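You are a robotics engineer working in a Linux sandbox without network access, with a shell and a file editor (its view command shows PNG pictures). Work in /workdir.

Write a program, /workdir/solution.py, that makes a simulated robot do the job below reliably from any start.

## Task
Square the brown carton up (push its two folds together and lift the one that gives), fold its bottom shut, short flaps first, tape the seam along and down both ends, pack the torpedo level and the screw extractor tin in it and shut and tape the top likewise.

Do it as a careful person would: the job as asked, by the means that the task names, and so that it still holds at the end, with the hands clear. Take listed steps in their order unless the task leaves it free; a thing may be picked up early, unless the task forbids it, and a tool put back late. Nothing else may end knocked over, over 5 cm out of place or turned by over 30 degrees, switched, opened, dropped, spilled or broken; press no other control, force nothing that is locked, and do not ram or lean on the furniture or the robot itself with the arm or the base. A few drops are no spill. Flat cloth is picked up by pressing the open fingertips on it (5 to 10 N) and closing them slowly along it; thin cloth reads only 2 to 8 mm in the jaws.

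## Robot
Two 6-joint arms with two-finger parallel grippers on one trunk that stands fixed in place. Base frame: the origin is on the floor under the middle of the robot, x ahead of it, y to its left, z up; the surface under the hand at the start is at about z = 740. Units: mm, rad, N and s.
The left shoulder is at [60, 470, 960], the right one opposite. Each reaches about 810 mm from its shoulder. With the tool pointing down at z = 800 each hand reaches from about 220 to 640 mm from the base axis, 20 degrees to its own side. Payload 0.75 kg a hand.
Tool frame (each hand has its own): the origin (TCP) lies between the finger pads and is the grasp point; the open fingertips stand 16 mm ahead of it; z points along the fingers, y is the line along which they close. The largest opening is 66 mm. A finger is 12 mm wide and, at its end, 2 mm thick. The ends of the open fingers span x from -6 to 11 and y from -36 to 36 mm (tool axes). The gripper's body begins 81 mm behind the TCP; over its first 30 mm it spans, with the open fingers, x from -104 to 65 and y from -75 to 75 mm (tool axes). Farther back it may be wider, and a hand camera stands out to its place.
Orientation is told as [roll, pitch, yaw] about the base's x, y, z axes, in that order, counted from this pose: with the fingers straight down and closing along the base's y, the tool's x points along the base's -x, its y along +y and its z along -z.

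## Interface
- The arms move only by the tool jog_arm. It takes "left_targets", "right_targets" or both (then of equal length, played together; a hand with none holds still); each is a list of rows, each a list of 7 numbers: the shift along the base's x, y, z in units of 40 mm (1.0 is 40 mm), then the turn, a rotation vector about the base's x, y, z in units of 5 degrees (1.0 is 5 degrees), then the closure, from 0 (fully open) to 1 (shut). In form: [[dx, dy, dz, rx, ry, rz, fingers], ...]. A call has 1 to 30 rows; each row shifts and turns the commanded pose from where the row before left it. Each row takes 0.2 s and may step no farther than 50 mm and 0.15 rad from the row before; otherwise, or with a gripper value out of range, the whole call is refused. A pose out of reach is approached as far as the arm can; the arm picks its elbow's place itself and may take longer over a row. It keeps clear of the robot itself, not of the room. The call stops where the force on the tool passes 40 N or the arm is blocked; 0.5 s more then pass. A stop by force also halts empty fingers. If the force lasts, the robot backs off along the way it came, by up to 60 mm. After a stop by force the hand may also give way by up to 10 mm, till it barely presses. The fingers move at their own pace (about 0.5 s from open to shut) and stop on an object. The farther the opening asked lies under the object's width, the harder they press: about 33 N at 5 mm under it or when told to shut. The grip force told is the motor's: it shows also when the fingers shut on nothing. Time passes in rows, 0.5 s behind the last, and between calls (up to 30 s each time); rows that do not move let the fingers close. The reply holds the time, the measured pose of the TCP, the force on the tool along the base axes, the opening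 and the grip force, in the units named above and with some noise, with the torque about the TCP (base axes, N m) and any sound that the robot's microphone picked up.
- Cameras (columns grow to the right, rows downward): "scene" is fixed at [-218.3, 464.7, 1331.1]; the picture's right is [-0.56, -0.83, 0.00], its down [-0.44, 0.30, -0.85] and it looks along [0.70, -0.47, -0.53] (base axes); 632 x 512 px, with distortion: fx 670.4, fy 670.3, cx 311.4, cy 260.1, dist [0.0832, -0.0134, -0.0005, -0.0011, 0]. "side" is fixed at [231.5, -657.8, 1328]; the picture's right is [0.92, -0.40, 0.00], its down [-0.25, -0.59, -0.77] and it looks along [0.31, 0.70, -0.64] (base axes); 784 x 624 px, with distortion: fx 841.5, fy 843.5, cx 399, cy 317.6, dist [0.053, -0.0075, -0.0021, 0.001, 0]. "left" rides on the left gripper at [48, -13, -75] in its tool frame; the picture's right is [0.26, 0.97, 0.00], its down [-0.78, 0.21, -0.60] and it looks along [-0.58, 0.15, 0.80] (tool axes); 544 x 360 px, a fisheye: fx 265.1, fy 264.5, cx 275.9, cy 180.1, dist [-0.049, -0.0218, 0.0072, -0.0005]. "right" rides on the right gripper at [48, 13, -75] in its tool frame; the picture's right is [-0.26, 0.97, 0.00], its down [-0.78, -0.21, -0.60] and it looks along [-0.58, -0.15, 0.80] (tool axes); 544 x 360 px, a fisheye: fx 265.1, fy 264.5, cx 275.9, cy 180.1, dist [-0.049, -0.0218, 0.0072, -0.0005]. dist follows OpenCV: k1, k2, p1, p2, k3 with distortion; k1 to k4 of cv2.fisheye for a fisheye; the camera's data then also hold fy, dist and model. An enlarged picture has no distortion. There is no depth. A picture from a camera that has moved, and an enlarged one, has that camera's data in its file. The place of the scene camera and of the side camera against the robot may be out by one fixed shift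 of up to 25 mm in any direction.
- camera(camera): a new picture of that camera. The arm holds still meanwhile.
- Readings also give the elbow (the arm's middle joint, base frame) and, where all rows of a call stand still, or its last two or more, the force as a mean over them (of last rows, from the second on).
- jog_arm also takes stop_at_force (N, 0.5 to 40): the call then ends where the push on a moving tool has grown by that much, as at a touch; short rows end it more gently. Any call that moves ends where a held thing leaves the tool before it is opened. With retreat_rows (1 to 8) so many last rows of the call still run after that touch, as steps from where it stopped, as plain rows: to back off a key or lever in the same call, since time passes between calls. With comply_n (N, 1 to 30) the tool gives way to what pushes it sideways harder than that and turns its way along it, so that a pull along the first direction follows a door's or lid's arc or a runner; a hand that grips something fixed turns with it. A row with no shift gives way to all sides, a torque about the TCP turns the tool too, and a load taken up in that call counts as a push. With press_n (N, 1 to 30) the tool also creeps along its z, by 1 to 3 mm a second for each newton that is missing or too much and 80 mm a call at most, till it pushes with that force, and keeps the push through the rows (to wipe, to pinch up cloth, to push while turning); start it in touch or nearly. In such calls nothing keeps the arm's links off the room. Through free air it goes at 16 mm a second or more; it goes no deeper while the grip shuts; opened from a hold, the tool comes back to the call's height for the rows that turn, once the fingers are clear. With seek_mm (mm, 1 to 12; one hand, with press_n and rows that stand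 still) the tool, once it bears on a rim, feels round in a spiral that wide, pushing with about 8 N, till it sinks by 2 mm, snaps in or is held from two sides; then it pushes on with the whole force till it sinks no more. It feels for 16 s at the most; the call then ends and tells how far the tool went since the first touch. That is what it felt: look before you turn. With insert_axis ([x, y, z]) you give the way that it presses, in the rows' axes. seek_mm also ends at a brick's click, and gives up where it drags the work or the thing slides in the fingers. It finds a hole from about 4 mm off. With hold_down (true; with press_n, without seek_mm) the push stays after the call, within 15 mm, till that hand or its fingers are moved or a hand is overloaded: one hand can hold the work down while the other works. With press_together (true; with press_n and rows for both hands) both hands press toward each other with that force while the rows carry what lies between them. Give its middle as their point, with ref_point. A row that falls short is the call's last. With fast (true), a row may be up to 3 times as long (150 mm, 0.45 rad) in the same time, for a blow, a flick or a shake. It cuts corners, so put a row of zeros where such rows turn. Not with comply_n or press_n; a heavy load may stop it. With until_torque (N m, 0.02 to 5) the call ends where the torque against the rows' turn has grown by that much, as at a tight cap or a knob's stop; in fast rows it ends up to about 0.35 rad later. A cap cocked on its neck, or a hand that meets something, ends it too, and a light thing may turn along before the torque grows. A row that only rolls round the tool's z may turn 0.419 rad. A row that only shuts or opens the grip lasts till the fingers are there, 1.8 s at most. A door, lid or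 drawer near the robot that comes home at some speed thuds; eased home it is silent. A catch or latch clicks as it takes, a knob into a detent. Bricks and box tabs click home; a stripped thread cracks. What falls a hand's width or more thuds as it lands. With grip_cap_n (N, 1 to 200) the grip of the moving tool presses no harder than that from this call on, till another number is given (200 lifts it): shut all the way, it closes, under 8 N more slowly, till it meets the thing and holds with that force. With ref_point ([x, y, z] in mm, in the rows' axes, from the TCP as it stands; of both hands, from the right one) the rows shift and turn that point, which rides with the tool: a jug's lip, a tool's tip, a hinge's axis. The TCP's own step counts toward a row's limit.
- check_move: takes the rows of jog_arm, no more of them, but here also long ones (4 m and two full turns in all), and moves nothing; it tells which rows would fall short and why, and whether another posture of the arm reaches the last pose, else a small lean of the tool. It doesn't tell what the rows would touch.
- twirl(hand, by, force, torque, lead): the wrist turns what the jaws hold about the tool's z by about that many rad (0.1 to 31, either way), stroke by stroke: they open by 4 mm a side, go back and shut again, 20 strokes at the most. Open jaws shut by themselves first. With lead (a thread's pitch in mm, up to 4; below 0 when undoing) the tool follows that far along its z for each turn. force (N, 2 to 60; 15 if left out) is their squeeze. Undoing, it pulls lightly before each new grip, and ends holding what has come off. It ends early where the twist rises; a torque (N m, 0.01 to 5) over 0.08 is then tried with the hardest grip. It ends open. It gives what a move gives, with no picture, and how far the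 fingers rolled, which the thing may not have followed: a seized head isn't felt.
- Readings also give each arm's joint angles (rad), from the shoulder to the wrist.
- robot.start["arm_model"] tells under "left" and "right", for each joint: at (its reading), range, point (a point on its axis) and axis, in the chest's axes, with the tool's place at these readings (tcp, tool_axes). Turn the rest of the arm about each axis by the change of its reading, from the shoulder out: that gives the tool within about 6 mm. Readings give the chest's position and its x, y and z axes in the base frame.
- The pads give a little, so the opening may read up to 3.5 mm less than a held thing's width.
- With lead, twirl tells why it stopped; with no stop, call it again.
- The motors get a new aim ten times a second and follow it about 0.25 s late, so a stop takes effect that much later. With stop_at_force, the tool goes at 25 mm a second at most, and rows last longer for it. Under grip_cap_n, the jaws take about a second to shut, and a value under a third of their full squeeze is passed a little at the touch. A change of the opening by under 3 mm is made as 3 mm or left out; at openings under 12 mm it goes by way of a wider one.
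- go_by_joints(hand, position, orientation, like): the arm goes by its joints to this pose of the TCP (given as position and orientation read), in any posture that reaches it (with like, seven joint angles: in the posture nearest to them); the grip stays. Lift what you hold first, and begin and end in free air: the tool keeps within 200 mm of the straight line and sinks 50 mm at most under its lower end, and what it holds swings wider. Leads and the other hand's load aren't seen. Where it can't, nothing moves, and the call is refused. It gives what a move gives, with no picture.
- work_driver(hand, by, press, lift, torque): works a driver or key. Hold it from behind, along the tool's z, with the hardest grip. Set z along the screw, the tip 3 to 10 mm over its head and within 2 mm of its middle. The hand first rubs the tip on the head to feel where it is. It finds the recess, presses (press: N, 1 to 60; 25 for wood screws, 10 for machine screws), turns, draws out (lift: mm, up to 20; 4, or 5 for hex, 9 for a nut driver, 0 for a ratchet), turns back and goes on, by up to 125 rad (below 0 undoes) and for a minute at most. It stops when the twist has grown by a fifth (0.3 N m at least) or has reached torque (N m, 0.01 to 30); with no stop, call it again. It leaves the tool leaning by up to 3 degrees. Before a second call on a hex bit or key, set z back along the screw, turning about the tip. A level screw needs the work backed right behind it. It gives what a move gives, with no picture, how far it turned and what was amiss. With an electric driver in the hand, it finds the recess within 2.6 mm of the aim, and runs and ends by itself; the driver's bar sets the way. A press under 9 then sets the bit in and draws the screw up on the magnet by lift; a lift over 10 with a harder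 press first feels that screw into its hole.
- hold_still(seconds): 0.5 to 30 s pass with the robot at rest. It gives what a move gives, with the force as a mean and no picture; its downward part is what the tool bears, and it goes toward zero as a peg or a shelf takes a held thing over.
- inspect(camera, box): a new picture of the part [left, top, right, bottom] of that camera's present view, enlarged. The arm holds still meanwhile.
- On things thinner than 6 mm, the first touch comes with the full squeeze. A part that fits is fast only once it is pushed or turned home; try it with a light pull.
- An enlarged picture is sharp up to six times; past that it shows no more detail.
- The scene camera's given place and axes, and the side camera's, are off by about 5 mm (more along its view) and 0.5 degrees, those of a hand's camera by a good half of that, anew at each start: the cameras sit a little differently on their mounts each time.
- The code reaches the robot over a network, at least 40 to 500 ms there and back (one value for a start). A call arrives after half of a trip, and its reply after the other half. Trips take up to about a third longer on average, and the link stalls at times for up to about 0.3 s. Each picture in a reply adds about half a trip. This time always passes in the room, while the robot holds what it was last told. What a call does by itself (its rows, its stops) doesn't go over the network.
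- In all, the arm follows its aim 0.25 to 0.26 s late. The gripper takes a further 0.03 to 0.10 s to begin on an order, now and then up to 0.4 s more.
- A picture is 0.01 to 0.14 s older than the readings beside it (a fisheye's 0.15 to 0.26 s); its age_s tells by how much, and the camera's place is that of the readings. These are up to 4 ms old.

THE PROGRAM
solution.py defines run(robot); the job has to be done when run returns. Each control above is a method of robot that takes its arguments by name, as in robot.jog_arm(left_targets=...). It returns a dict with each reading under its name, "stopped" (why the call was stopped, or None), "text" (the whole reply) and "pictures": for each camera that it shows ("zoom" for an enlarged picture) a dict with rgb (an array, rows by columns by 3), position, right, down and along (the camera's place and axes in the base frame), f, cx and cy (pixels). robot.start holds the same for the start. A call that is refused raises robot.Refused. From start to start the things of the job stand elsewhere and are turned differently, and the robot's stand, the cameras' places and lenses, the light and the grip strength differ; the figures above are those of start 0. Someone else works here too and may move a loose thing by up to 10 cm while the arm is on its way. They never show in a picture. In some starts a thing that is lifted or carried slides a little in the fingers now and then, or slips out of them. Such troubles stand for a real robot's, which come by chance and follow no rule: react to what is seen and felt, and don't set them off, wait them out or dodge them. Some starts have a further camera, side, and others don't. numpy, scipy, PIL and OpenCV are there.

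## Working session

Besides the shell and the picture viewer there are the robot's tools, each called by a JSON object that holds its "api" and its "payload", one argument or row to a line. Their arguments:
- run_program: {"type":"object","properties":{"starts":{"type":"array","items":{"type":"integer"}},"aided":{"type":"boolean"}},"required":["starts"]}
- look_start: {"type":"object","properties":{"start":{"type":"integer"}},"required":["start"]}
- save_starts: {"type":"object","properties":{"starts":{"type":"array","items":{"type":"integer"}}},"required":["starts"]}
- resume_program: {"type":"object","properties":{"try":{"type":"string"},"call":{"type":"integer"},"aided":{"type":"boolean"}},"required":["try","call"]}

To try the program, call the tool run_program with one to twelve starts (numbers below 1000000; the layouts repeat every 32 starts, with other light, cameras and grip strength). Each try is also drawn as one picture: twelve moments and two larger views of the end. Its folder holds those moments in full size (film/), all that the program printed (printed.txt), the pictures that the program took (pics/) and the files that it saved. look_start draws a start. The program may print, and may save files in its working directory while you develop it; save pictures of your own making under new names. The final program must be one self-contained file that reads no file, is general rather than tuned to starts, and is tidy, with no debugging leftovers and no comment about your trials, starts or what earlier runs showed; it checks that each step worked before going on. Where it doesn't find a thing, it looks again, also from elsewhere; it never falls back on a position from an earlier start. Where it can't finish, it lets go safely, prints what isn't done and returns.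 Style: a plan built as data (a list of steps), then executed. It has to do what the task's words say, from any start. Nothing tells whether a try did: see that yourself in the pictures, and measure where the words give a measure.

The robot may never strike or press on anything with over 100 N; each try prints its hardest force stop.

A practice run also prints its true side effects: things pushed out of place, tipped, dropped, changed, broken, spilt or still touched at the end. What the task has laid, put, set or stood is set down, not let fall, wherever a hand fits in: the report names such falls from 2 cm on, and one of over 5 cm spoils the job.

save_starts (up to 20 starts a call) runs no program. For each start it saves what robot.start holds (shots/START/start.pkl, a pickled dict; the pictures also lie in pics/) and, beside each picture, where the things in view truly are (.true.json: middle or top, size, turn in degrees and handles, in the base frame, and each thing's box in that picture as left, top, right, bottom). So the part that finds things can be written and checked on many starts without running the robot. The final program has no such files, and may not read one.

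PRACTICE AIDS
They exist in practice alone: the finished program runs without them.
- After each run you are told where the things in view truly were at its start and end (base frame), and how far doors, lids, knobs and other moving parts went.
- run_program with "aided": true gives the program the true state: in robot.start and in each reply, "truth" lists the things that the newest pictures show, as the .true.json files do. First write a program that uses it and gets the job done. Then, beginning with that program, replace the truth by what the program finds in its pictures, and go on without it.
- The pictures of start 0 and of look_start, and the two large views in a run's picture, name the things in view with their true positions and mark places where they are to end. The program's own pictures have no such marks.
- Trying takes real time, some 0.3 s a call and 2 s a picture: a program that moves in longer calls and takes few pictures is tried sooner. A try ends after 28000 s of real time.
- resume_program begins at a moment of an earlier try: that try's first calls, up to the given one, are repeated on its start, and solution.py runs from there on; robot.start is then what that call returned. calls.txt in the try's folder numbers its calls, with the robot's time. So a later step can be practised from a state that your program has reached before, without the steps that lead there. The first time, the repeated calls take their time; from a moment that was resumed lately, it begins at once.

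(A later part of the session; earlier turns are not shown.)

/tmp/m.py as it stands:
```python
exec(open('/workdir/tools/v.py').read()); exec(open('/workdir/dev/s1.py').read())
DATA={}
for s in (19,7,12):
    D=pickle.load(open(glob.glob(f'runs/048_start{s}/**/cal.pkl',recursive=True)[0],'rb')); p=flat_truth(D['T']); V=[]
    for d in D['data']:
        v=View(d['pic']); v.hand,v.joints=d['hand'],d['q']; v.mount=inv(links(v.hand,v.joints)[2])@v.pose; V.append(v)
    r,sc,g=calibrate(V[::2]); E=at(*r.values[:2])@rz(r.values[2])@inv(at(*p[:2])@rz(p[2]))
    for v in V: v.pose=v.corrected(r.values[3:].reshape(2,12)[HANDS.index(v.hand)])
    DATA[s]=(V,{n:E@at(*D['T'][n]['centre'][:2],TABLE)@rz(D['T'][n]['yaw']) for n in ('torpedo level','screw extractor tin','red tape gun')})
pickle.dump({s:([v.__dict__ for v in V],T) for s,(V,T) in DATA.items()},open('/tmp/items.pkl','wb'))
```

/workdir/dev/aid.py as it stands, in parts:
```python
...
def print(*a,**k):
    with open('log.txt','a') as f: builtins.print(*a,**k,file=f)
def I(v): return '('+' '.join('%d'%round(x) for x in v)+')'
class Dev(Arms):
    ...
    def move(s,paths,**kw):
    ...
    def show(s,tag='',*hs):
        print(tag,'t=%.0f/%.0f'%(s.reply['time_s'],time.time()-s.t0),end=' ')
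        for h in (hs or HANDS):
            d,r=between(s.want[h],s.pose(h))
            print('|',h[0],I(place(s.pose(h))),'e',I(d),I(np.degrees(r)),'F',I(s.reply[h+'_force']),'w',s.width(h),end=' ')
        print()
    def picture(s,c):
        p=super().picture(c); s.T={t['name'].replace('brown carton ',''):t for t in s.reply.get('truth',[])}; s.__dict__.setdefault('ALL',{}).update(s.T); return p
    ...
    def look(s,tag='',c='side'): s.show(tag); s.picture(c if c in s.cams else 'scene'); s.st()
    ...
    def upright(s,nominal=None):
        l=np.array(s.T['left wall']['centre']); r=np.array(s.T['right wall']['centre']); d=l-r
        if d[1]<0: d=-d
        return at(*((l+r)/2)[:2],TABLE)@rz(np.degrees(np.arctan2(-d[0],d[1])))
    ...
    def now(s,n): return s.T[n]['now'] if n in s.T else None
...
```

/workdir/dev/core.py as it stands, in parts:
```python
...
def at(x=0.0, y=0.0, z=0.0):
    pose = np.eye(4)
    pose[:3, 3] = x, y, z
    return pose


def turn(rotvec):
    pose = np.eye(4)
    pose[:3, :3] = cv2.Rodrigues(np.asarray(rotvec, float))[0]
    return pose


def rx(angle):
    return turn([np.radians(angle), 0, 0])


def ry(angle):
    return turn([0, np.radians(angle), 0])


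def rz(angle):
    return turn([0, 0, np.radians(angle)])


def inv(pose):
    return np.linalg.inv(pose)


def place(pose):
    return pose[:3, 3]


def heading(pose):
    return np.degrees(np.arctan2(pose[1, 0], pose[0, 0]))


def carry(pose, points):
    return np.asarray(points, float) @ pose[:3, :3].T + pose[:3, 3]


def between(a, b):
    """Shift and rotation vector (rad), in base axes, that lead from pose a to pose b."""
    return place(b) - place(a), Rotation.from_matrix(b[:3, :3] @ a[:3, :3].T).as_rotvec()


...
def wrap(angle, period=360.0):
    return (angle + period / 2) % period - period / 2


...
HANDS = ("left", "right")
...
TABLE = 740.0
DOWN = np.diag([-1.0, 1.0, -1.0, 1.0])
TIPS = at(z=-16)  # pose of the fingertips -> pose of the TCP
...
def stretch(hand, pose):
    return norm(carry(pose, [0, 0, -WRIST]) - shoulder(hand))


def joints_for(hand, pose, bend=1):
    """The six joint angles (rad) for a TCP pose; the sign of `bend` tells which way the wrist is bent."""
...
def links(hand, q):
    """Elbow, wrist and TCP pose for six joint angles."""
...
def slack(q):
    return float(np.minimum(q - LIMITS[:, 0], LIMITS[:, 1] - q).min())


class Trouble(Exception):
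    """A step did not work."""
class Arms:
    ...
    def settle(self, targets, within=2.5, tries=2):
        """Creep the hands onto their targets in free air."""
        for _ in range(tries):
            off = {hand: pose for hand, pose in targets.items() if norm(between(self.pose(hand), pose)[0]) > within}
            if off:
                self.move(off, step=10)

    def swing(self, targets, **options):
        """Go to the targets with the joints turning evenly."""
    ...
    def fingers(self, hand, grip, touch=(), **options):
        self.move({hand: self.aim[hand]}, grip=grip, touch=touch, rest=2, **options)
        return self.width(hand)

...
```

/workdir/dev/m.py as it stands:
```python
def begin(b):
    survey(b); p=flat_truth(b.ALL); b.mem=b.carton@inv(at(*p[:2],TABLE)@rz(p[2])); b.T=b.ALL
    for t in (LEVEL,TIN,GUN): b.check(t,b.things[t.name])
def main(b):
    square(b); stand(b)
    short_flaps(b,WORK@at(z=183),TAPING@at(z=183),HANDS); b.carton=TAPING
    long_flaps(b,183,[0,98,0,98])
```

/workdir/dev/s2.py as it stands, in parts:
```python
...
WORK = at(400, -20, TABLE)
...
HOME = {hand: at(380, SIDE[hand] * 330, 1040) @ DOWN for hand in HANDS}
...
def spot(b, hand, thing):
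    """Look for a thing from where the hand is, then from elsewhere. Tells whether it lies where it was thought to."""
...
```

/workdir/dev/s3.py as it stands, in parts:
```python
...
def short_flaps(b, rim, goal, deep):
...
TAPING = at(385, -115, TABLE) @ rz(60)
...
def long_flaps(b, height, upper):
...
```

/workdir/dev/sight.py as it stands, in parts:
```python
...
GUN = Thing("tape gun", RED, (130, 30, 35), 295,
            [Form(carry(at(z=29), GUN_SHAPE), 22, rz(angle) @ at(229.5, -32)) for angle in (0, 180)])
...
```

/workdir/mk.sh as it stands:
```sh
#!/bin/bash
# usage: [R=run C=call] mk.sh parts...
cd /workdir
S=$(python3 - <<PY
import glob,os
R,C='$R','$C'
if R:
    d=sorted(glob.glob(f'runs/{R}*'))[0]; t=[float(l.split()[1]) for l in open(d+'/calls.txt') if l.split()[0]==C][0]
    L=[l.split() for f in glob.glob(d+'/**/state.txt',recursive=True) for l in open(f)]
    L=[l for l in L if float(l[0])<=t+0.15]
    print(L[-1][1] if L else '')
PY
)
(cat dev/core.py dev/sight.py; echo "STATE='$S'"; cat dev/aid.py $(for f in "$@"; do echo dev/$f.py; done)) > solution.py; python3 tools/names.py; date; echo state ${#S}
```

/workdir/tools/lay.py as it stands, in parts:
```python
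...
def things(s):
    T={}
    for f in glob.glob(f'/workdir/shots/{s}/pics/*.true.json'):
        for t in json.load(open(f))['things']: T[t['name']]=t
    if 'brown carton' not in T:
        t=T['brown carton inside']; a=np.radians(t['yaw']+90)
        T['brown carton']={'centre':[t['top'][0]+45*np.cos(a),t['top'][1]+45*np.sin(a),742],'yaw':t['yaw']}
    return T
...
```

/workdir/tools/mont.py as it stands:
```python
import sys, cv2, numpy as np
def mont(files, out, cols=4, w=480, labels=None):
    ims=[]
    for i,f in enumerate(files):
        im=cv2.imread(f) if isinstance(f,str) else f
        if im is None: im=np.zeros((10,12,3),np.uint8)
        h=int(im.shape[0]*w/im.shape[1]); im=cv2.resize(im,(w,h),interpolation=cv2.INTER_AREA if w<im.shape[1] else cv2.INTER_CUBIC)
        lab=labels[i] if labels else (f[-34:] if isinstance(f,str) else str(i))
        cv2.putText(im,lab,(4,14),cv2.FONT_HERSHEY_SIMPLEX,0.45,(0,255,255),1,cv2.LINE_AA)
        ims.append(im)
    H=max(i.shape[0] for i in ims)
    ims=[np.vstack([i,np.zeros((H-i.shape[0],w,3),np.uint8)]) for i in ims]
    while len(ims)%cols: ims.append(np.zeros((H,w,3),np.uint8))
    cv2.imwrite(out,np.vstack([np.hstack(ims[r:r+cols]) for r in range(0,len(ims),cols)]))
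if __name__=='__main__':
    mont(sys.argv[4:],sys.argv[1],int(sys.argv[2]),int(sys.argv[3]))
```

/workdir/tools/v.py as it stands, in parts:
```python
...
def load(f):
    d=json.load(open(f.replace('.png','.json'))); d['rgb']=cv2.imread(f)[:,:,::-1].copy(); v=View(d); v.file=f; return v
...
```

```bash
cd /workdir; for r in 044 045 046 047; do d=runs/${r}_start19; echo == $r; awk '/^def main/{c++} {l[NR]=$0; if($0 ~ /^def main/) s=NR} END{for(i=s;i<=NR;i++) print l[i]}' $d/solution.py | cut -c1-200 | head -24; cat $d/printed.txt $d/log.txt 2>/dev/null| cut -c1-170 | grep -v "^   carton" | head -24; done; ls tools view
```

```text
== 044
def main(b):
    h='right'
    b.picture('side'); T=b.upright()@at(z=189); G=at(518,-537,740)@rz(-8)@at(141.5,-50.5,29)
    b.move({'left':[b.aim['left']]*3},push={'left':[0,0,-12]})
    fetch_gun(b,G)
    P=lambda *a: gun(T,*a)@GRIP
    b.swing({h:P(-240,30,0)}); b.look('up')
    b.move({h:P(-160,-62,0)},step=15); b.settle({h:P(-160,-62,0)}); b.look('before')
    b.move({h:P(-140,-62,0)},step=5,touch=[h]); b.look('140')
    b.move({h:P(-130,-62,0)},step=5,touch=[h]); b.look('130')
    b.move({h:P(-122,-62,0)},step=5,touch=[h]); b.look('122')
    b.move({h:P(-122,-30,0)},step=5,touch=[h]); b.look('-30')
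    b.move({h:[P(-124,0,0),P(-120,6,0),P(-90,6,0)]},step=5,touch=[h]); b.look('top')
    b.move({h:P(0,6,0)},step=8,touch=[h]); b.look('mid')
gripped t=168/18 | l (381 15 946) e (-4 3 2) (-1 1 2) F (2 -1 20) w 65.0 | r (475 -548 766) e (1 1 0) (0 0 0) F (-13 3 3) w 21.6 
up t=180/45 | l (381 15 946) e (-4 3 3) (-1 1 2) F (0 0 21) w 65.0 | r (448 -331 1148) e (4 1 6) (0 5 0) F (11 7 -1) w 21.6 
before t=183/55 | l (381 15 946) e (-4 3 3) (-1 1 1) F (1 -1 21) w 65.0 | r (429 -254 1051) e (0 0 0) (0 0 0) F (-9 -7 -2) w 21.8 
140 t=185/60 | l (380 15 946) e (-4 3 3) (-1 1 1) F (2 0 21) w 65.0 | r (425 -233 1050) e (1 1 -1) (0 0 0) F (-5 -9 -1) w 21.8 
130 t=187/64 | l (380 15 946) e (-4 3 3) (-1 1 2) F (2 0 21) w 65.0 | r (423 -224 1050) e (1 1 -1) (0 0 0) F (-6 -10 -2) w 21.8 
122 t=188/68 | l (380 15 946) e (-4 3 3) (-1 1 2) F (1 0 21) w 65.0 | r (421 -216 1050) e (1 1 0) (0 0 0) F (-5 -10 -2) w 21.8 
-30 t=190/74 | l (380 15 946) e (-4 3 3) (-1 1 2) F (1 0 22) w 65.0 | r (422 -216 1081) e (1 1 -2) (0 0 0) F (0 0 -14) w 21.8 
   TEXT ['heard: rip']
top t=194/83 | l (380 15 946) e (-4 3 3) (-1 1 2) F (1 1 22) w 65.2 | r (418 -190 1118) e (4 -5 -2) (-3 -1 -1) F (-5 -17 -5) w 23.0 
   TEXT ['heard: rip']
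mid t=198/91 | l (380 15 946) e (-4 3 3) (-1 1 2) F (-1 1 19) w 65.2 | r (396 -97 1131) e (1 0 12) (-3 -3 0) F (-3 -11 5) w 28.8 
== 045
def main(b):
    h='right'
    b.picture('side'); T=b.mem=b.upright()@at(z=189); G=at(518,-537,740)@rz(-8)@at(141.5,-50.5,29)
    b.move({'left':[b.aim['left']]*3},push={'left':[0,0,-12]})
    b.swing({h:G@GRIP@at(z=-100)},grip=0.1); b.settle({h:G@GRIP@at(z=-100)})
    b.move({h:G@GRIP},step=12); b.settle({h:G@GRIP}); b.fingers(h,1); gs(b,'gripped')
    b.move({h:at(z=250)@G@GRIP},step=20)
    K=GRIP
    P=lambda *a: gun(T,*a)@K
    b.swing({h:P(-220,10,0)}); gs(b,'up')
    b.move({h:P(-165,-62,0)},step=15); b.settle({h:P(-165,-62,0)}); K=inv(gs(b,'before'))@b.pose(h)
    b.move({h:P(-142,-62,0)},step=5); gs(b,'142')
    b.move({h:P(-132,-62,0)},step=5,touch=[h]); gs(b,'132')
    b.move({h:P(-124,-62,0)},step=5,touch=[h]); gs(b,'124')
    b.move({h:P(-124,-30,0)},step=5,touch=[h]); gs(b,'-30')
    b.move({h:[P(-124,0,0),P(-118,9,0),P(-90,8,0)]},step=5,touch=[h]); gs(b,'top')
    b.move({h:P(0,8,0)},step=8,touch=[h]); gs(b,'mid'); b.picture('left'); b.picture('right')
gripped t=168/19 | r (474 -551 768) e (2 -1 1) (0 -1 0) F (-3 1 5) w 21.8 
      read (154 -585 -158) lean 92 side -70      true (149 -593 -160) lean 90 side -71  T (386 -67 929) 12 [90.9, 90.8]
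   TEXT ["right hand out of reach, approached as far as the arm can: row 4 (row 4: the arm can't take that pose from this posture; short by 14.0 mm and 0.0 rad)"]
   WARN {'right jump': '(-12 11 131 59 3 -62)(-12 8 130 25 6 -28)'}
== 046
def main(b):
    h='right'
    b.picture('side'); T=b.mem=b.upright()@at(z=189)
    K=inv(gs(b,'before'))@b.pose(h)
    P=lambda *a: gun(T,*a)@K
    b.move({h:P(-150,-62,0)},step=8); b.settle({h:P(-150,-62,0)},within=1); K=inv(gs(b,'150'))@b.pose(h)
    b.move({h:P(-134,-62,0)},step=5,touch=[h]); gs(b,'134')
    b.move({h:P(-126,-62,0)},step=5,touch=[h]); gs(b,'126')
    b.move({h:P(-126,-40,0)},step=5,touch=[h]); gs(b,'-40')
    b.move({h:P(-126,-10,0)},step=5,touch=[h]); gs(b,'-10')
    b.move({h:[P(-126,5,-5),P(-118,11,-10),P(-100,9,-18)]},step=5,touch=[h]); gs(b,'top')
    b.move({h:P(-50,8,-18)},step=8,touch=[h]); gs(b,'-50')
    b.move({h:P(10,8,-18)},step=8,touch=[h]); gs(b,'mid'); b.picture('left'); b.picture('right')
before t=184/2 | r (429 -254 1051) e (0 0 0) (0 0 0) F (-8 -6 -1) w 21.8 
      read (2 -160 -62) lean -0 side -0      true (-2 -175 -71) lean 2 side 0  T (386 -67 929) 12 [90.9, 90.6]
150 t=185/6 | r (427 -234 1060) e (0 1 0) (0 0 0) F (-8 -9 -2) w 21.8 
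      read (5 -134 -52) lean -2 side -0      true (1 -149 -61) lean -0 side 0  T (386 -67 929) 12 [90.9, 90.6]
134 t=187/10 | r (424 -220 1057) e (1 -1 -2) (0 0 0) F (-7 -10 -2) w 21.8 
      read (3 -120 -55) lean -2 side -0      true (0 -135 -64) lean -0 side 0  T (386 -67 929) 12 [90.9, 90.6]
126 t=188/13 | r (424 -214 1057) e (2 -3 -2) (-1 0 0) F (-5 -14 -2) w 21.8 
      read (5 -119 -56) lean -0 side -0      true (0 -135 -66) lean 2 side -0  T (386 -67 929) 12 [90.9, 90.6]
-40 t=190/20 | r (424 -213 1077) e (3 -2 -4) (-2 0 -1) F (1 -2 -15) w 21.8 
      read (5 -120 -36) lean 0 side -0      true (3 -135 -45) lean 2 side 0  T (386 -67 929) 12 [90.9, 90.6]
-10 t=193/24 | r (425 -213 1107) e (3 -2 -4) (-2 0 -1) F (1 -4 -14) w 21.8 
      read (6 -121 -7) lean 1 side -0      true (3 -136 -16) lean 3 side -0  T (386 -67 929) 12 [90.9, 90.6]
top t=196/30 | r (430 -242 1114) e (1 0 0) (0 0 -1) F (-1 2 3) w 21.8 
      read (4 -88 22) lean -20 side -0      true (-3 -101 11) lean -18 side 0  T (386 -67 929) 12 [90.9, 90.6]
-50 t=198/36 | r (418 -192 1113) e (1 1 0) (1 0 0) F (-5 -10 -2) w 21.6 
      read (5 -36 22) lean -20 side -1      true (4 -48 11) lean -19 side -1  T (386 -67 929) 12 [90.9, 90.7]
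mid t=201/44 | r (407 -134 1113) e (1 0 0) (1 0 -1) F (-4 -12 -2) w 21.6 
      read (7 24 22) lean -20 side -1      true (11 12 11) lean -18 side -2  T (386 -67 929) 12 [90.9, 90.7]
== 047
def main(b):
    h='right'
    b.picture('side'); T=b.mem=b.upright()@at(z=189)
    K=inv(gs(b,'before'))@b.pose(h)
    P=lambda *a: gun(T,*a)@K
    b.move({h:P(-150,-80,-3)},step=8); b.settle({h:P(-150,-80,-3)},within=1); K=inv(gs(b,'150'))@b.pose(h)
    for y,z in ((-120,-80),(-120,-65),(-110,-65),(-110,-50),(-95,-50),(-95,-35)):
        b.move({h:P(y,z,-3)},step=5,touch=[h]); gs(b,f'{y} {z}')
    b.move({h:P(-125,-35,-3)},step=5,touch=[h]); b.move({h:P(-150,-10,-3)},step=5,touch=[h]); gs(b,'off')
    b.move({h:P(-170,30,-3)},step=5,touch=[h]); gs(b,'off')
    b.move({h:P(-170,80,-3)},step=5,touch=[h]); gs(b,'off')
before t=184/2 | r (429 -254 1051) e (0 0 0) (0 0 0) F (-8 -6 -1) w 21.8 
      read (2 -160 -62) lean -0 side -0      true (-2 -175 -71) lean 2 side 0  T (386 -67 929) 12 [90.9, 90.6]
150 t=185/6 | r (429 -245 1040) e (0 0 0) (0 0 0) F (-7 -9 1) w 21.8 
      read (3 -136 -70) lean -5 side -0      true (-1 -153 -80) lean -3 side 0  T (386 -67 929) 12 [90.9, 90.6]
-120 -80 t=188/12 | r (426 -219 1038) e (3 -5 -1) (-2 0 0) F (-5 -15 -1) w 21.8 
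      read (6 -116 -73) lean -3 side 0      true (4 -134 -82) lean -0 side 0  T (386 -67 929) 12 [90.9, 90.6]
-120 -65 t=189/16 | r (426 -217 1050) e (3 -3 -4) (-3 0 -1) F (2 -6 -14) w 21.8 
      read (7 -115 -61) lean -2 side 0      true (4 -135 -71) lean 1 side 0  T (386 -67 929) 12 [90.9, 90.6]
-110 -65 t=191/20 | r (425 -210 1053) e (4 -6 -1) (-3 -1 -1) F (-4 -16 -2) w 22.4 
      read (8 -109 -58) lean -2 side -0      true (4 -134 -71) lean 3 side 0  T (386 -67 929) 12 [90.9, 90.6]
-110 -50 t=192/24 | r (425 -208 1065) e (4 -4 -5) (-3 -1 -1) F (1 -6 -15) w 22.4 
      read (8 -108 -47) lean -2 side -0      true (8 -135 -59) lean 4 side -1  T (386 -67 929) 12 [90.9, 90.6]
-95 -50 t=194/28 | r (422 -195 1068) e (4 -5 -1) (-3 -1 -1) F (-5 -17 -3) w 23.5 
      read (9 -94 -44) lean -2 side -0      true (7 -135 -58) lean 8 side -1  T (386 -67 929) 12 [90.9, 90.6]
   TEXT ['heard: rip']
-95 -35 t=196/33 | r (422 -194 1079) e (4 -4 -5) (-3 -1 -1) F (0 -5 -14) w 23.5 
      read (9 -94 -33) lean -2 side -0      true (8 -136 -46) lean 9 side -1  T (386 -66 929) 12 [90.9, 90.6]
off t=200/42 | r (431 -243 1107) e (2 0 -2) (0 0 0) F (6 10 -8) w 21.6 
      read (6 -133 -2) lean -5 side 0      true (10 -148 -16) lean -3 side -2  T (386 -66 929) 12 [90.9, 90.5]
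off t=203/47 | r (436 -261 1149) e (3 2 -1) (0 0 0) F (-1 3 -14) w 21.6 
      read (8 -151 40) lean -5 side -0      true (8 -161 27) lean -4 side -2  T (386 -66 929) 12 [90.9, 90.5]
   TEXT ['heard: snap']
off t=206/54 | r (438 -261 1198) e (5 2 -2) (0 0 0) F (-1 2 -12) w 21.6 
      read (10 -151 89) lean -5 side -0      true (18 -158 79) lean -4 side -3  T (386 -67 929) 12 [90.9, 90.4]
tools:
fake.py
kin.py
lay.py
mont.py
names.py
u.py
v.py

view:
a.png
b.png
```

```bash
cd /workdir; ls runs/046_start19/pics | grep png | tail -12 | tr '\n' ' '; P=runs/046_start19/pics; python3 tools/mont.py view/a.png 3 620 $(ls $P/*.png | tail -5) $(ls runs/047_start19/pics/*.png | tail -2 | head -1)
```

```text
135_side.png 136_side.png 138_side.png 140_side.png 143_side.png 145_side.png 147_side.png 149_side.png 152_side.png 154_side.png 155_left.png 156_right.png 
```

View /workdir/view/a.png

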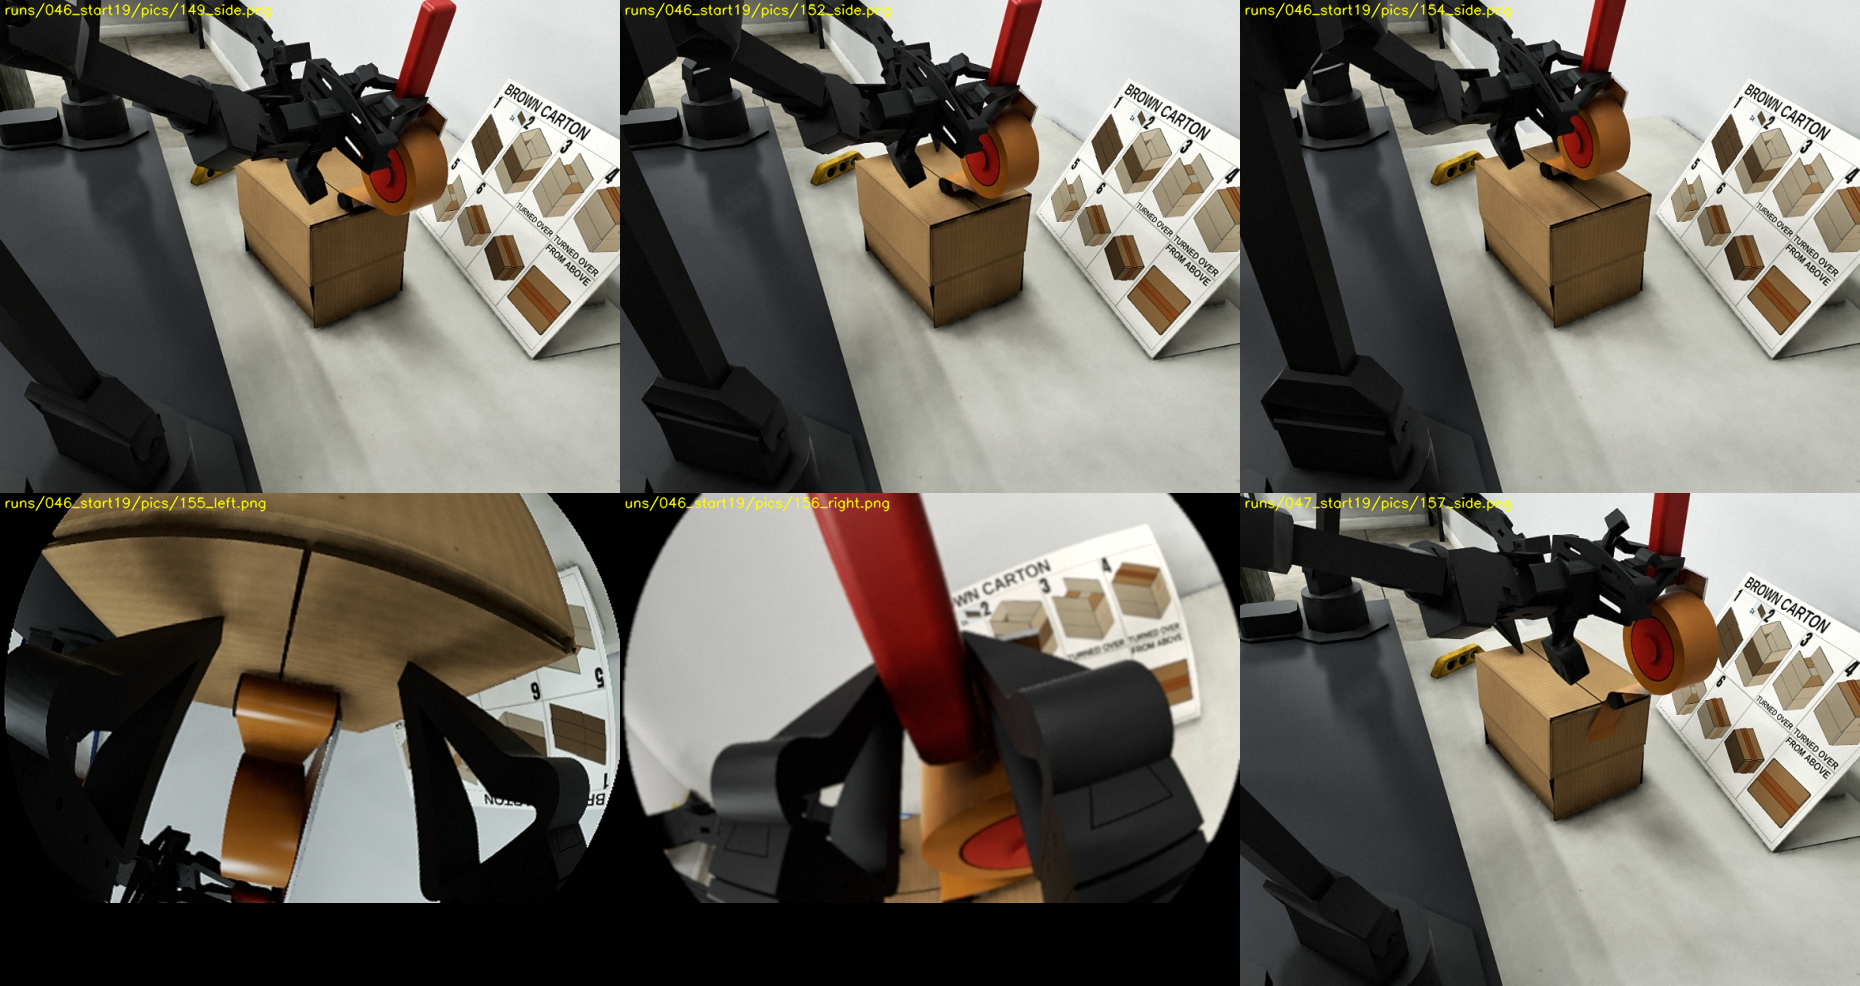

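```bash
cd /workdir; cat > /tmp/k1.py <<'E'
exec(open('/workdir/dev/core.py').read())
np.set_printoptions(precision=0,suppress=True,linewidth=200)
UP=np.array([[0,0,-1,0],[0,-1,0,0],[-1,0,0,0],[0,0,0,1.]])
K=at(-186,32,-1)@ry(-36)@DOWN
for H in (189,106):
  T=at(385,-115,TABLE+H)@rz(60)
  print('H',H)
  for y,z,l in [(-200,60,0),(-160,-55,-10),(-110,-55,-10),(-110,0,-10),(-100,8,-15),(0,8,-15),(60,8,0),(110,8,45),(125,0,55),(115,-55,60),(115,-55,25),(170,-55,25),(170,80,25)]:
    P=T@at(0,y,z)@rx(-l)@UP@K
    q=joints_for('right',P,1); e,w,_=links('right',q)
    print((y,z,l),np.degrees(q),np.degrees(joints_for('right',P,-1)[3:]),round(stretch('right',P)),'wrist',w,'tcp',place(P))
for x,y,a in [(518,-537,-8),(414,-563,5),(309,-631,3),(423,-650,19),(450,-638,24),(483,-511,-14),(391,-534,3),(330,-400,10),(500,-350,0),(500,-400,20),(310,-470,0)]:
    P=at(x,y,TABLE+29)@rz(a)@at(141.5,-50.5)@K
    print((x,y,a),np.degrees(joints_for('right',P,-1)),round(stretch('right',P)),np.degrees(joints_for('right',P@at(z=-60),-1)[3:]),np.degrees(joints_for('right',at(z=60)@P,-1)[3:]))
E
python3 /tmp/k1.py
```

```text
H 189
(-200, 60, 0) [ 13.  22.  54.  40.  68. 130.] [-140.  -68.  -50.] 565 wrist [ 506. -370. 1292.] tcp [ 586. -230. 1175.]
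(-160, -55, -10) [ 12.  22.  77.  53.  57. 116.] [-127.  -57.  -64.] 510 wrist [ 516. -376. 1167.] tcp [ 579. -226. 1052.]
(-110, -55, -10) [ 16.  15.  87.  55.  51. 115.] [-125.  -51.  -65.] 477 wrist [ 473. -351. 1167.] tcp [ 536. -201. 1052.]
(-110, 0, -10) [ 16.  14.  79.  49.  57. 125.] [-131.  -57.  -55.] 503 wrist [ 473. -351. 1222.] tcp [ 536. -201. 1107.]
(-100, 8, -15) [ 15.  16.  76.  51.  61. 128.] [-129.  -61.  -52.] 512 wrist [ 486. -359. 1222.] tcp [ 541. -204. 1108.]
(0, 8, -15) [ 25.   3.  93.  50.  50. 132.] [-130.  -50.  -48.] 458 wrist [ 399. -309. 1222.] tcp [ 454. -154. 1108.]
(60, 8, 0) [ 46.  -8. 102.  20.  34. 155.] [-160.  -34.  -25.] 424 wrist [ 280. -240. 1240.] tcp [ 361. -100. 1123.]
(110, 8, 45) [  93.    4.  102.  -71.   56. -138.] [109. -56.  42.] 425 wrist [  43. -103. 1174.] tcp [ 196.   -5. 1091.]
(125, 0, 55) [  99.   12.  100.  -78.   65. -135.] [102. -65.  45.] 433 wrist [  -3.  -76. 1129.] tcp [ 161.   15. 1062.]
(115, -55, 60) [ 100.   19.  105.  -85.   66. -124.] [ 95. -66.  56.] 413 wrist [  -9.  -73. 1053.] tcp [160.  16. 995.]
(115, -55, 25) [  80.   -3.  112.  -61.   35. -132.] [119. -35.  48.] 386 wrist [ 119. -147. 1162.] tcp [ 243.  -32. 1056.]
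(170, -55, 25) [  88.    1.  107.  -62.   43. -127.] [118. -43.  53.] 405 wrist [  72. -119. 1162.] tcp [ 195.   -4. 1056.]
(170, 80, 25) [  88.   -1.   84.  -45.   58. -154.] [135. -58.  26.] 487 wrist [  72. -119. 1297.] tcp [ 195.   -4. 1191.]
H 106
(-200, 60, 0) [ 13.  20.  73.  47.  55. 116.] [-133.  -55.  -64.] 520 wrist [ 506. -370. 1209.] tcp [ 586. -230. 1092.]
(-160, -55, -10) [ 12.  27.  86.  62.  50. 101.] [-118.  -50.  -79.] 482 wrist [ 516. -376. 1084.] tcp [ 579. -226.  969.]
(-110, -55, -10) [16. 21. 96. 66. 44. 99.] [-114.  -44.  -81.] 447 wrist [ 473. -351. 1084.] tcp [ 536. -201.  969.]
(-110, 0, -10) [ 16.  17.  91.  58.  48. 110.] [-122.  -48.  -70.] 466 wrist [ 473. -351. 1139.] tcp [ 536. -201. 1024.]
(-100, 8, -15) [ 15.  19.  88.  59.  53. 113.] [-121.  -53.  -67.] 475 wrist [ 486. -359. 1139.] tcp [ 541. -204. 1025.]
(0, 8, -15) [ 25.   7. 105.  62.  42. 114.] [-118.  -42.  -66.] 416 wrist [ 399. -309. 1139.] tcp [ 454. -154. 1025.]
(60, 8, 0) [ 46.  -4. 115.  35.  19. 138.] [-145.  -19.  -42.] 375 wrist [ 280. -240. 1157.] tcp [ 361. -100. 1040.]
(110, 8, 45) [  93.   10.  111.  -81.   53. -120.] [ 99. -53.  60.] 390 wrist [  43. -103. 1091.] tcp [ 196.   -5. 1008.]
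(125, 0, 55) [  99.   19.  107.  -85.   63. -119.] [ 95. -63.  61.] 408 wrist [  -3.  -76. 1046.] tcp [161.  15. 979.]
(115, -55, 60) [ 100.   30.  108.  -91.   65. -110.] [ 89. -65.  70.] 403 wrist [ -9. -73. 970.] tcp [160.  16. 912.]
(115, -55, 25) [  80.    5.  121.  -86.   30. -103.] [ 94. -30.  77.] 349 wrist [ 119. -147. 1079.] tcp [243. -32. 973.]
(170, -55, 25) [  88.    8.  116.  -80.   38. -104.] [100. -38.  76.] 371 wrist [  72. -119. 1079.] tcp [195.  -4. 973.]
(170, 80, 25) [  88.   -1.  100.  -54.   48. -139.] [126. -48.  41.] 433 wrist [  72. -119. 1214.] tcp [ 195.   -4. 1108.]
(518, -537, -8) [-12.  25. 131. -11. -13.   7.] 303 [-21.  -8.  17.] [-61.  -3.  58.]
(414, -563, 5) [-33.  20. 146. -54. -26.  19.] 233 [-80. -24.  42.] [-87. -21.  54.]
(309, -631, 3) [-65.  19. 151. -82. -33.  18.] 210 [-109.  -37.   38.] [-107.  -35.   47.]
(423, -650, 19) [ -49.   28.  125. -108.  -35.   48.] 332 [-120.  -41.   56.] [-120.  -39.   63.]
(450, -638, 24) [ -45.   30.  120. -112.  -36.   52.] 355 [-122.  -42.   59.] [-123.  -41.   66.]
(483, -511, -14) [ -4.  22. 140.  18. -18.  -9.] 264 [ 33. -12. -23.] [ 51.  -7. -43.]
(391, -534, 3) [-28.  18. 154. -38. -29.   9.] 195 [-66. -23.  32.] [-72. -19.  45.]
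(330, -400, 10) [ 12.  18. 168.   2. -42.   0.] 120 [  4. -20.  -2.] [  5. -13.  -3.]
(500, -350, 0) [ 20.  25. 132.  45. -16. -28.] 298 [ 69. -14. -49.] [ 89. -12. -73.]
(500, -400, 20) [ -1.  25. 133. -46. -17.  27.] 296 [-69. -14.  49.] [-89. -12.  72.]
(310, -470, 0) [-12.  20. 173.  -9. -49.  -4.] 95 [-34. -20.  17.] [-31. -14.  20.]
```

```bash
cd /workdir; sed -i 's/^K=.*/K=at(-186,32,-1)@ry(-36)@rz(180)@DOWN/; s/,-1)),round/,1)),round/; s/(z=-60),-1)/(z=-60),1)/; s/@P,-1)/@P,1)/' /tmp/k1.py; python3 /tmp/k1.py; python3 - <<'E'
import json,glob
for s in range(32):
    o={}
    for f in glob.glob(f'/workdir/shots/{s}/pics/*.true.json'):
        d=json.load(open(f)); d=d if isinstance(d,list) else d.get('things',d)
        for t in d: o[t['name']]=t
    g=o.get('red tape gun'); 
    if g: print(s,g['centre'],g['yaw'],g['tilt'],end=' | ')
    ex=[n for n in o if not n.startswith(('brown','torpedo','screw','red tape','leaflet'))]
    if ex: print(s,ex)
E
```

```text
H 189
(-200, 60, 0) [ 13.  22.  54.  40.  68. -50.] [-140.  -68.  130.] 565 wrist [ 506. -370. 1292.] tcp [ 586. -230. 1175.]
(-160, -55, -10) [ 12.  22.  77.  53.  57. -64.] [-127.  -57.  116.] 510 wrist [ 516. -376. 1167.] tcp [ 579. -226. 1052.]
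(-110, -55, -10) [ 16.  15.  87.  55.  51. -65.] [-125.  -51.  115.] 477 wrist [ 473. -351. 1167.] tcp [ 536. -201. 1052.]
(-110, 0, -10) [ 16.  14.  79.  49.  57. -55.] [-131.  -57.  125.] 503 wrist [ 473. -351. 1222.] tcp [ 536. -201. 1107.]
(-100, 8, -15) [ 15.  16.  76.  51.  61. -52.] [-129.  -61.  128.] 512 wrist [ 486. -359. 1222.] tcp [ 541. -204. 1108.]
(0, 8, -15) [ 25.   3.  93.  50.  50. -48.] [-130.  -50.  132.] 458 wrist [ 399. -309. 1222.] tcp [ 454. -154. 1108.]
(60, 8, 0) [ 46.  -8. 102.  20.  34. -25.] [-160.  -34.  155.] 424 wrist [ 280. -240. 1240.] tcp [ 361. -100. 1123.]
(110, 8, 45) [ 93.   4. 102. -71.  56.  42.] [ 109.  -56. -138.] 425 wrist [  43. -103. 1174.] tcp [ 196.   -5. 1091.]
(125, 0, 55) [ 99.  12. 100. -78.  65.  45.] [ 102.  -65. -135.] 433 wrist [  -3.  -76. 1129.] tcp [ 161.   15. 1062.]
(115, -55, 60) [100.  19. 105. -85.  66.  56.] [  95.  -66. -124.] 413 wrist [  -9.  -73. 1053.] tcp [160.  16. 995.]
(115, -55, 25) [ 80.  -3. 112. -61.  35.  48.] [ 119.  -35. -132.] 386 wrist [ 119. -147. 1162.] tcp [ 243.  -32. 1056.]
(170, -55, 25) [ 88.   1. 107. -62.  43.  53.] [ 118.  -43. -127.] 405 wrist [  72. -119. 1162.] tcp [ 195.   -4. 1056.]
(170, 80, 25) [ 88.  -1.  84. -45.  58.  26.] [ 135.  -58. -154.] 487 wrist [  72. -119. 1297.] tcp [ 195.   -4. 1191.]
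H 106
(-200, 60, 0) [ 13.  20.  73.  47.  55. -64.] [-133.  -55.  116.] 520 wrist [ 506. -370. 1209.] tcp [ 586. -230. 1092.]
(-160, -55, -10) [ 12.  27.  86.  62.  50. -79.] [-118.  -50.  101.] 482 wrist [ 516. -376. 1084.] tcp [ 579. -226.  969.]
(-110, -55, -10) [ 16.  21.  96.  66.  44. -81.] [-114.  -44.   99.] 447 wrist [ 473. -351. 1084.] tcp [ 536. -201.  969.]
(-110, 0, -10) [ 16.  17.  91.  58.  48. -70.] [-122.  -48.  110.] 466 wrist [ 473. -351. 1139.] tcp [ 536. -201. 1024.]
(-100, 8, -15) [ 15.  19.  88.  59.  53. -67.] [-121.  -53.  113.] 475 wrist [ 486. -359. 1139.] tcp [ 541. -204. 1025.]
(0, 8, -15) [ 25.   7. 105.  62.  42. -66.] [-118.  -42.  114.] 416 wrist [ 399. -309. 1139.] tcp [ 454. -154. 1025.]
(60, 8, 0) [ 46.  -4. 115.  35.  19. -42.] [-145.  -19.  138.] 375 wrist [ 280. -240. 1157.] tcp [ 361. -100. 1040.]
(110, 8, 45) [ 93.  10. 111. -81.  53.  60.] [  99.  -53. -120.] 390 wrist [  43. -103. 1091.] tcp [ 196.   -5. 1008.]
(125, 0, 55) [ 99.  19. 107. -85.  63.  61.] [  95.  -63. -119.] 408 wrist [  -3.  -76. 1046.] tcp [161.  15. 979.]
(115, -55, 60) [100.  30. 108. -91.  65.  70.] [  89.  -65. -110.] 403 wrist [ -9. -73. 970.] tcp [160.  16. 912.]
(115, -55, 25) [ 80.   5. 121. -86.  30.  77.] [  94.  -30. -103.] 349 wrist [ 119. -147. 1079.] tcp [243. -32. 973.]
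(170, -55, 25) [ 88.   8. 116. -80.  38.  76.] [ 100.  -38. -104.] 371 wrist [  72. -119. 1079.] tcp [195.  -4. 973.]
(170, 80, 25) [ 88.  -1. 100. -54.  48.  41.] [ 126.  -48. -139.] 433 wrist [  72. -119. 1214.] tcp [ 195.   -4. 1108.]
(518, -537, -8) [-12.  25. 131. 169.  13.   7.] 303 [159.   8.  17.] [119.   3.  58.]
(414, -563, 5) [-33.  20. 146. 126.  26.  19.] 233 [100.  24.  42.] [93. 21. 54.]
(309, -631, 3) [-65.  19. 151.  98.  33.  18.] 210 [71. 37. 38.] [73. 35. 47.]
(423, -650, 19) [-49.  28. 125.  72.  35.  48.] 332 [60. 41. 56.] [60. 39. 63.]
(450, -638, 24) [-45.  30. 120.  68.  36.  52.] 355 [58. 42. 59.] [57. 41. 66.]
(483, -511, -14) [  -4.   22.  140. -162.   18.   -9.] 264 [-147.   12.  -23.] [-129.    7.  -43.]
(391, -534, 3) [-28.  18. 154. 142.  29.   9.] 195 [114.  23.  32.] [108.  19.  45.]
(330, -400, 10) [  12.   18.  168. -178.   42.    0.] 120 [-176.   20.   -2.] [-175.   13.   -3.]
(500, -350, 0) [  20.   25.  132. -135.   16.  -28.] 298 [-111.   14.  -49.] [-91.  12. -73.]
(500, -400, 20) [ -1.  25. 133. 134.  17.  27.] 296 [111.  14.  49.] [91. 12. 72.]
(310, -470, 0) [-12.  20. 173. 171.  49.  -4.] 95 [146.  20.  17.] [149.  14.  20.]
1 [414.0, -563.0, 769.0] 5.0 0 | 4 [481.0, -548.0, 769.0] -13.0 0 | 6 [423.0, -650.0, 769.0] 19.0 0 | 8 [478.0, -534.0, 769.0] -1.0 0 | 10 [413.0, -663.0, 769.0] 5.0 0 | 16 [450.0, -638.0, 769.0] 24.0 0 | 17 [409.0, -575.0, 769.0] 2.0 0 | 18 [513.0, -613.0, 769.0] 5.0 0 | 24 [463.0, -613.0, 769.0] 5.0 0 | 26 [309.0, -631.0, 769.0] 3.0 0 | 30 [483.0, -511.0, 769.0] -14.0 0 | 31 [391.0, -534.0, 769.0] 3.0 0 | 
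```

```bash
cd /workdir; cat > dev/s4.py <<'E'


# ---------------------------------------------------------------- tape

GUN_GRASP = at(-186, 32, -1) @ ry(-36) @ rz(180) @ DOWN
UPRIGHT = np.array([[0, 0, -1, 0], [0, -1, 0, 0], [-1, 0, 0, 0], [0, 0, 0, 1.0]])
RAISED = np.radians([0, -4, 82])  # the right arm's first three joints where it turns the gun


def gun_grasp(pose):
    """The grasp of the lying gun, turned as little as the wrist allows; the fingers bring the gun into line."""
    def ease(turned):
        grasp = pose @ at(z=29) @ at(*place(GUN_GRASP)) @ rz(turned) @ at(*-place(GUN_GRASP)) @ GUN_GRASP
        joints = [joints_for("right", at(z=z) @ grasp) for z in (0, 25, 50, 75)]
        return min(min(np.pi - abs(q[3]) - 0.1, q[4], 0.3) for q in joints) - abs(turned) / 1000, grasp

    return max((ease(turned) for turned in range(-18, 19, 3)), key=lambda option: option[0])[1]


def raised(pose):
    return links("right", np.r_[RAISED, joints_for("right", pose)[3:]])[2]


def fetch_gun(b):
    hand = "right"
    for _ in range(6):
        grasp = gun_grasp(b.things[GUN.name].pose)
        above = at(z=75) @ grasp
        if abs(b.joints(hand)[3] - joints_for(hand, above)[3]) > 1:
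            b.swing({hand: raised(b.aim[hand])}, grip=0)
            b.swing({hand: raised(above)})
        b.swing({hand: above}, grip=0, rest=1); b.show('above', hand)
        if not spot(b, hand, GUN):
            continue
        grasp = gun_grasp(b.things[GUN.name].pose)
        b.move({hand: at(z=30) @ grasp}, step=15)
        b.settle({hand: at(z=30) @ grasp})
        b.move({hand: grasp}, step=8)
        b.settle({hand: grasp})
        if abs(b.fingers(hand, 1) - 22) < 4:
            b.rack = b.pose(hand); gs(b, 'gripped')
            b.move({hand: at(z=75) @ grasp}, step=12); gs(b, 'lifted')
            b.swing({hand: raised(b.aim[hand])})
            return
        b.fingers(hand, 0)
        b.move({hand: above})
    raise Trouble("the tape gun could not be gripped")


def return_gun(b):
    hand, above = "right", at(z=75) @ b.rack
    b.swing({hand: raised(b.aim[hand])})
    b.swing({hand: raised(above)})
    b.swing({hand: above}, rest=1); gs(b, 'above')
    b.move({hand: at(z=-3) @ b.rack}, step=10, touch=[hand]); gs(b, 'down')
    b.fingers(hand, 0)
    b.move({hand: above}, step=15)
    b.swing({hand: raised(above)})
    b.swing({hand: HOME[hand]})


def tape(b, height):
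    hand, top = "right", b.carton @ at(z=height + 6)

    def gun(y, z, lean):
        return top @ at(0, y, z) @ rx(-lean) @ UPRIGHT @ GUN_GRASP

    def roll(*stops, step=8):
        b.move({hand: [gun(*stop) for stop in stops]}, step=step, touch=[hand]); gs(b, str(stops[-1]), top)

    def press(x, y, z):
        return top @ at(x, y, z) @ ry(50) @ rz(180) @ DOWN @ TIPS

    b.swing({hand: raised(gun(-165, 50, -5))})
    b.swing({hand: gun(-165, 50, -5)}); gs(b, 'up', top)
    b.move({hand: gun(-155, -60, -5)}, step=15)
    b.settle({hand: gun(-155, -60, -5)}); gs(b, 'before', top); b.picture('left'); b.picture('right')
    roll((-125, -60, -5), step=5)
    roll((-115, -60, -5), step=5)
    roll((-115, -15, -5))
    roll((-124, 2, -8), (-118, 7, -10), (-100, 6, -12))
    roll((15, 6, -12)); b.picture('left')
    b.move({"left": [at(z=30) @ b.aim["left"], top @ at(20, 60, 60) @ inv(top) @ b.aim["left"]]})
    b.swing({"left": press(90, 50, 50)}); b.look('shifted')
    b.move({"left": [press(66, 40, 15), press(62, 40, 0)]}, step=10)
    b.move({"left": [press(62, 40, 0)] * 3}, push={"left": [0, 0, -11]}); b.look('pressing'); b.picture('left')
    roll((105, 6, -12))
    roll((110, 5, 10), (114, 3, 30), (118, 2, 55))
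    roll((128, 0, 56), (130, -8, 58), (122, -20, 60))
    roll((120, -60, 60)); b.picture('scene')
    roll((120, -60, 35))
    roll((120, -60, 20)); b.picture('scene')
    roll((160, -60, 20)); b.picture('scene')
    roll((165, 50, 20), step=15); b.picture('scene')
E
cat >> dev/aid.py <<'E'
def truegun(b):
    g=b.T.get('red tape gun')
    if not g: return None
    E=getattr(b,'mem',np.eye(4)); c=carry(E,g['centre']); d=carry(E,g['handles'][0])-c; N=b.pose('right')@inv(GUN_GRASP)
    def pose(r): P=turn(r)@N; P[:3,3]=c-P[:3,:3]@[-141.5,50.5,0]; return P
    def res(r):
        P=pose(r); return [*(P[:3,:3]@[-93.9,-17.7,0]-d),np.degrees(np.arccos(P[2,2]))-g['tilt'],*(r*5)]
    return pose(least_squares(res,np.zeros(3)).x)
def gs(b,tag,T=None,c='side'):
    b.show(tag,'right'); b.picture(c if c in b.cams else 'scene'); P=truegun(b); N=b.pose('right')@inv(GUN_GRASP); o='     '
    if P is not None: D=inv(N)@P; o+='inhand %s %s '%(I(place(D)),I(np.degrees(between(np.eye(4),D)[1])))
    if T is not None:
        if 'left wall' in b.T and 'right wall' in b.T:
            U=b.mem@b.upright(); D=inv(b.carton)@U; o+='carton %s %.0f '%(I(place(D)[:2]),wrap(heading(D),180)); T=U@rz(180*(abs(heading(D))>90))@at(z=T[2,3]-TABLE)
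        if P is not None: Q=inv(T)@P; o+='true %s lean %.0f '%(I(place(Q)),np.degrees(np.arctan2(-Q[1,0],-Q[2,0])))
        o+=str([b.now(n+e+' flap') for e in (' bottom',' top') for n in ('front','back')])
    print(o)
E
python3 - <<'E'
p='/workdir/dev/m.py'; s=open(p).read()
s=s[:s.index("def main")]+'''def main(b):
    short_flaps(b,WORK@at(z=183),TAPING@at(z=183),HANDS); b.carton=TAPING
    long_flaps(b,183,[0,98,0,98])
    fetch_gun(b); tape(b,183); return_gun(b)
'''
open(p,'w').write(s)
E
cat > /tmp/k2.py <<'E'
src=open('/workdir/dev/core.py').read()+open('/workdir/dev/s4.py').read(); exec(src)
np.set_printoptions(precision=0,suppress=True,linewidth=200)
rng=np.random.default_rng(0); R=[]
P=np.array([[0,0,29],[0,0,-29],[-295,32,14],[-295,32,-14],[-104,113,29],[-104,113,-29],[-50,59,-29],[-158,59,-29]])
for i in range(400):
    x,y,a=rng.uniform(300,530),rng.uniform(-680,-340),rng.uniform(-20,30)
    G=at(x,y,TABLE)@rz(a)@at(141.5,-50.5); g=gun_grasp(G)
    qs=np.array([joints_for('right',at(z=z)@g) for z in np.linspace(0,75,10)])
    q0=qs[-1]; q1=np.r_[RAISED,q0[3:]]; q2=np.r_[RAISED,np.radians([45,62,-52])]
    zs=[carry(links('right',u+(v-u)*t)[2]@inv(GUN_GRASP),P)[:,2].min() for u,v in((q0,q1),) for t in np.linspace(0,1,20)]
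    z2=[carry(links('right',u+(v-u)*t)[2]@inv(GUN_GRASP),P)[:,2].min() for u,v in((q1,q2),) for t in np.linspace(0,1,20)]
    R.append((np.degrees(qs[:,4].min()),np.degrees(min(slack(q) for q in qs)),np.degrees(np.abs(np.diff(qs[:,3])).max()),abs(wrap(heading(g@inv(GUN_GRASP))-a)),min(zs),min(z2),x,y,a))
R=np.array(R); print(np.percentile(R[:,:6],[0,5,50,95,100],axis=0)); print(R[np.argsort(R[:,0])[:4]]);print(R[np.argsort(R[:,1])[:4]]); print(links('right',np.r_[RAISED,0,0,0])[1])
E
python3 /tmp/k2.py; R=057 C=90 ./mk.sh s1 s2 s3 s4 m
```

```text
[[  14.    2.    1.    0.  815. 1009.]
 [  17.    9.    2.    0.  815. 1013.]
 [  19.   34.    5.    0.  815. 1036.]
 [  34.   44.   11.   18.  815. 1036.]
 [  43.   45.   15.   18.  815. 1036.]]
[[  14.   43.    6.   18.  815. 1021.  529. -414.    4.]
 [  14.   44.    6.   18.  815. 1036.  515. -548.  -12.]
 [  15.   44.    6.   18.  815. 1036.  506. -603.  -18.]
 [  15.   44.    6.   18.  815. 1020.  525. -479.   -4.]]
[[  19.    2.   15.   12.  815. 1016.  300. -465.   -5.]
 [  18.    3.   15.    3.  815. 1016.  306. -454.   -9.]
 [  18.    4.   14.   12.  815. 1036.  306. -456.    1.]
 [  18.    4.   14.    9.  815. 1036.  303. -516.  -11.]]
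[ 392. -470. 1326.]
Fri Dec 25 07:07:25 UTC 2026
state 2744
```

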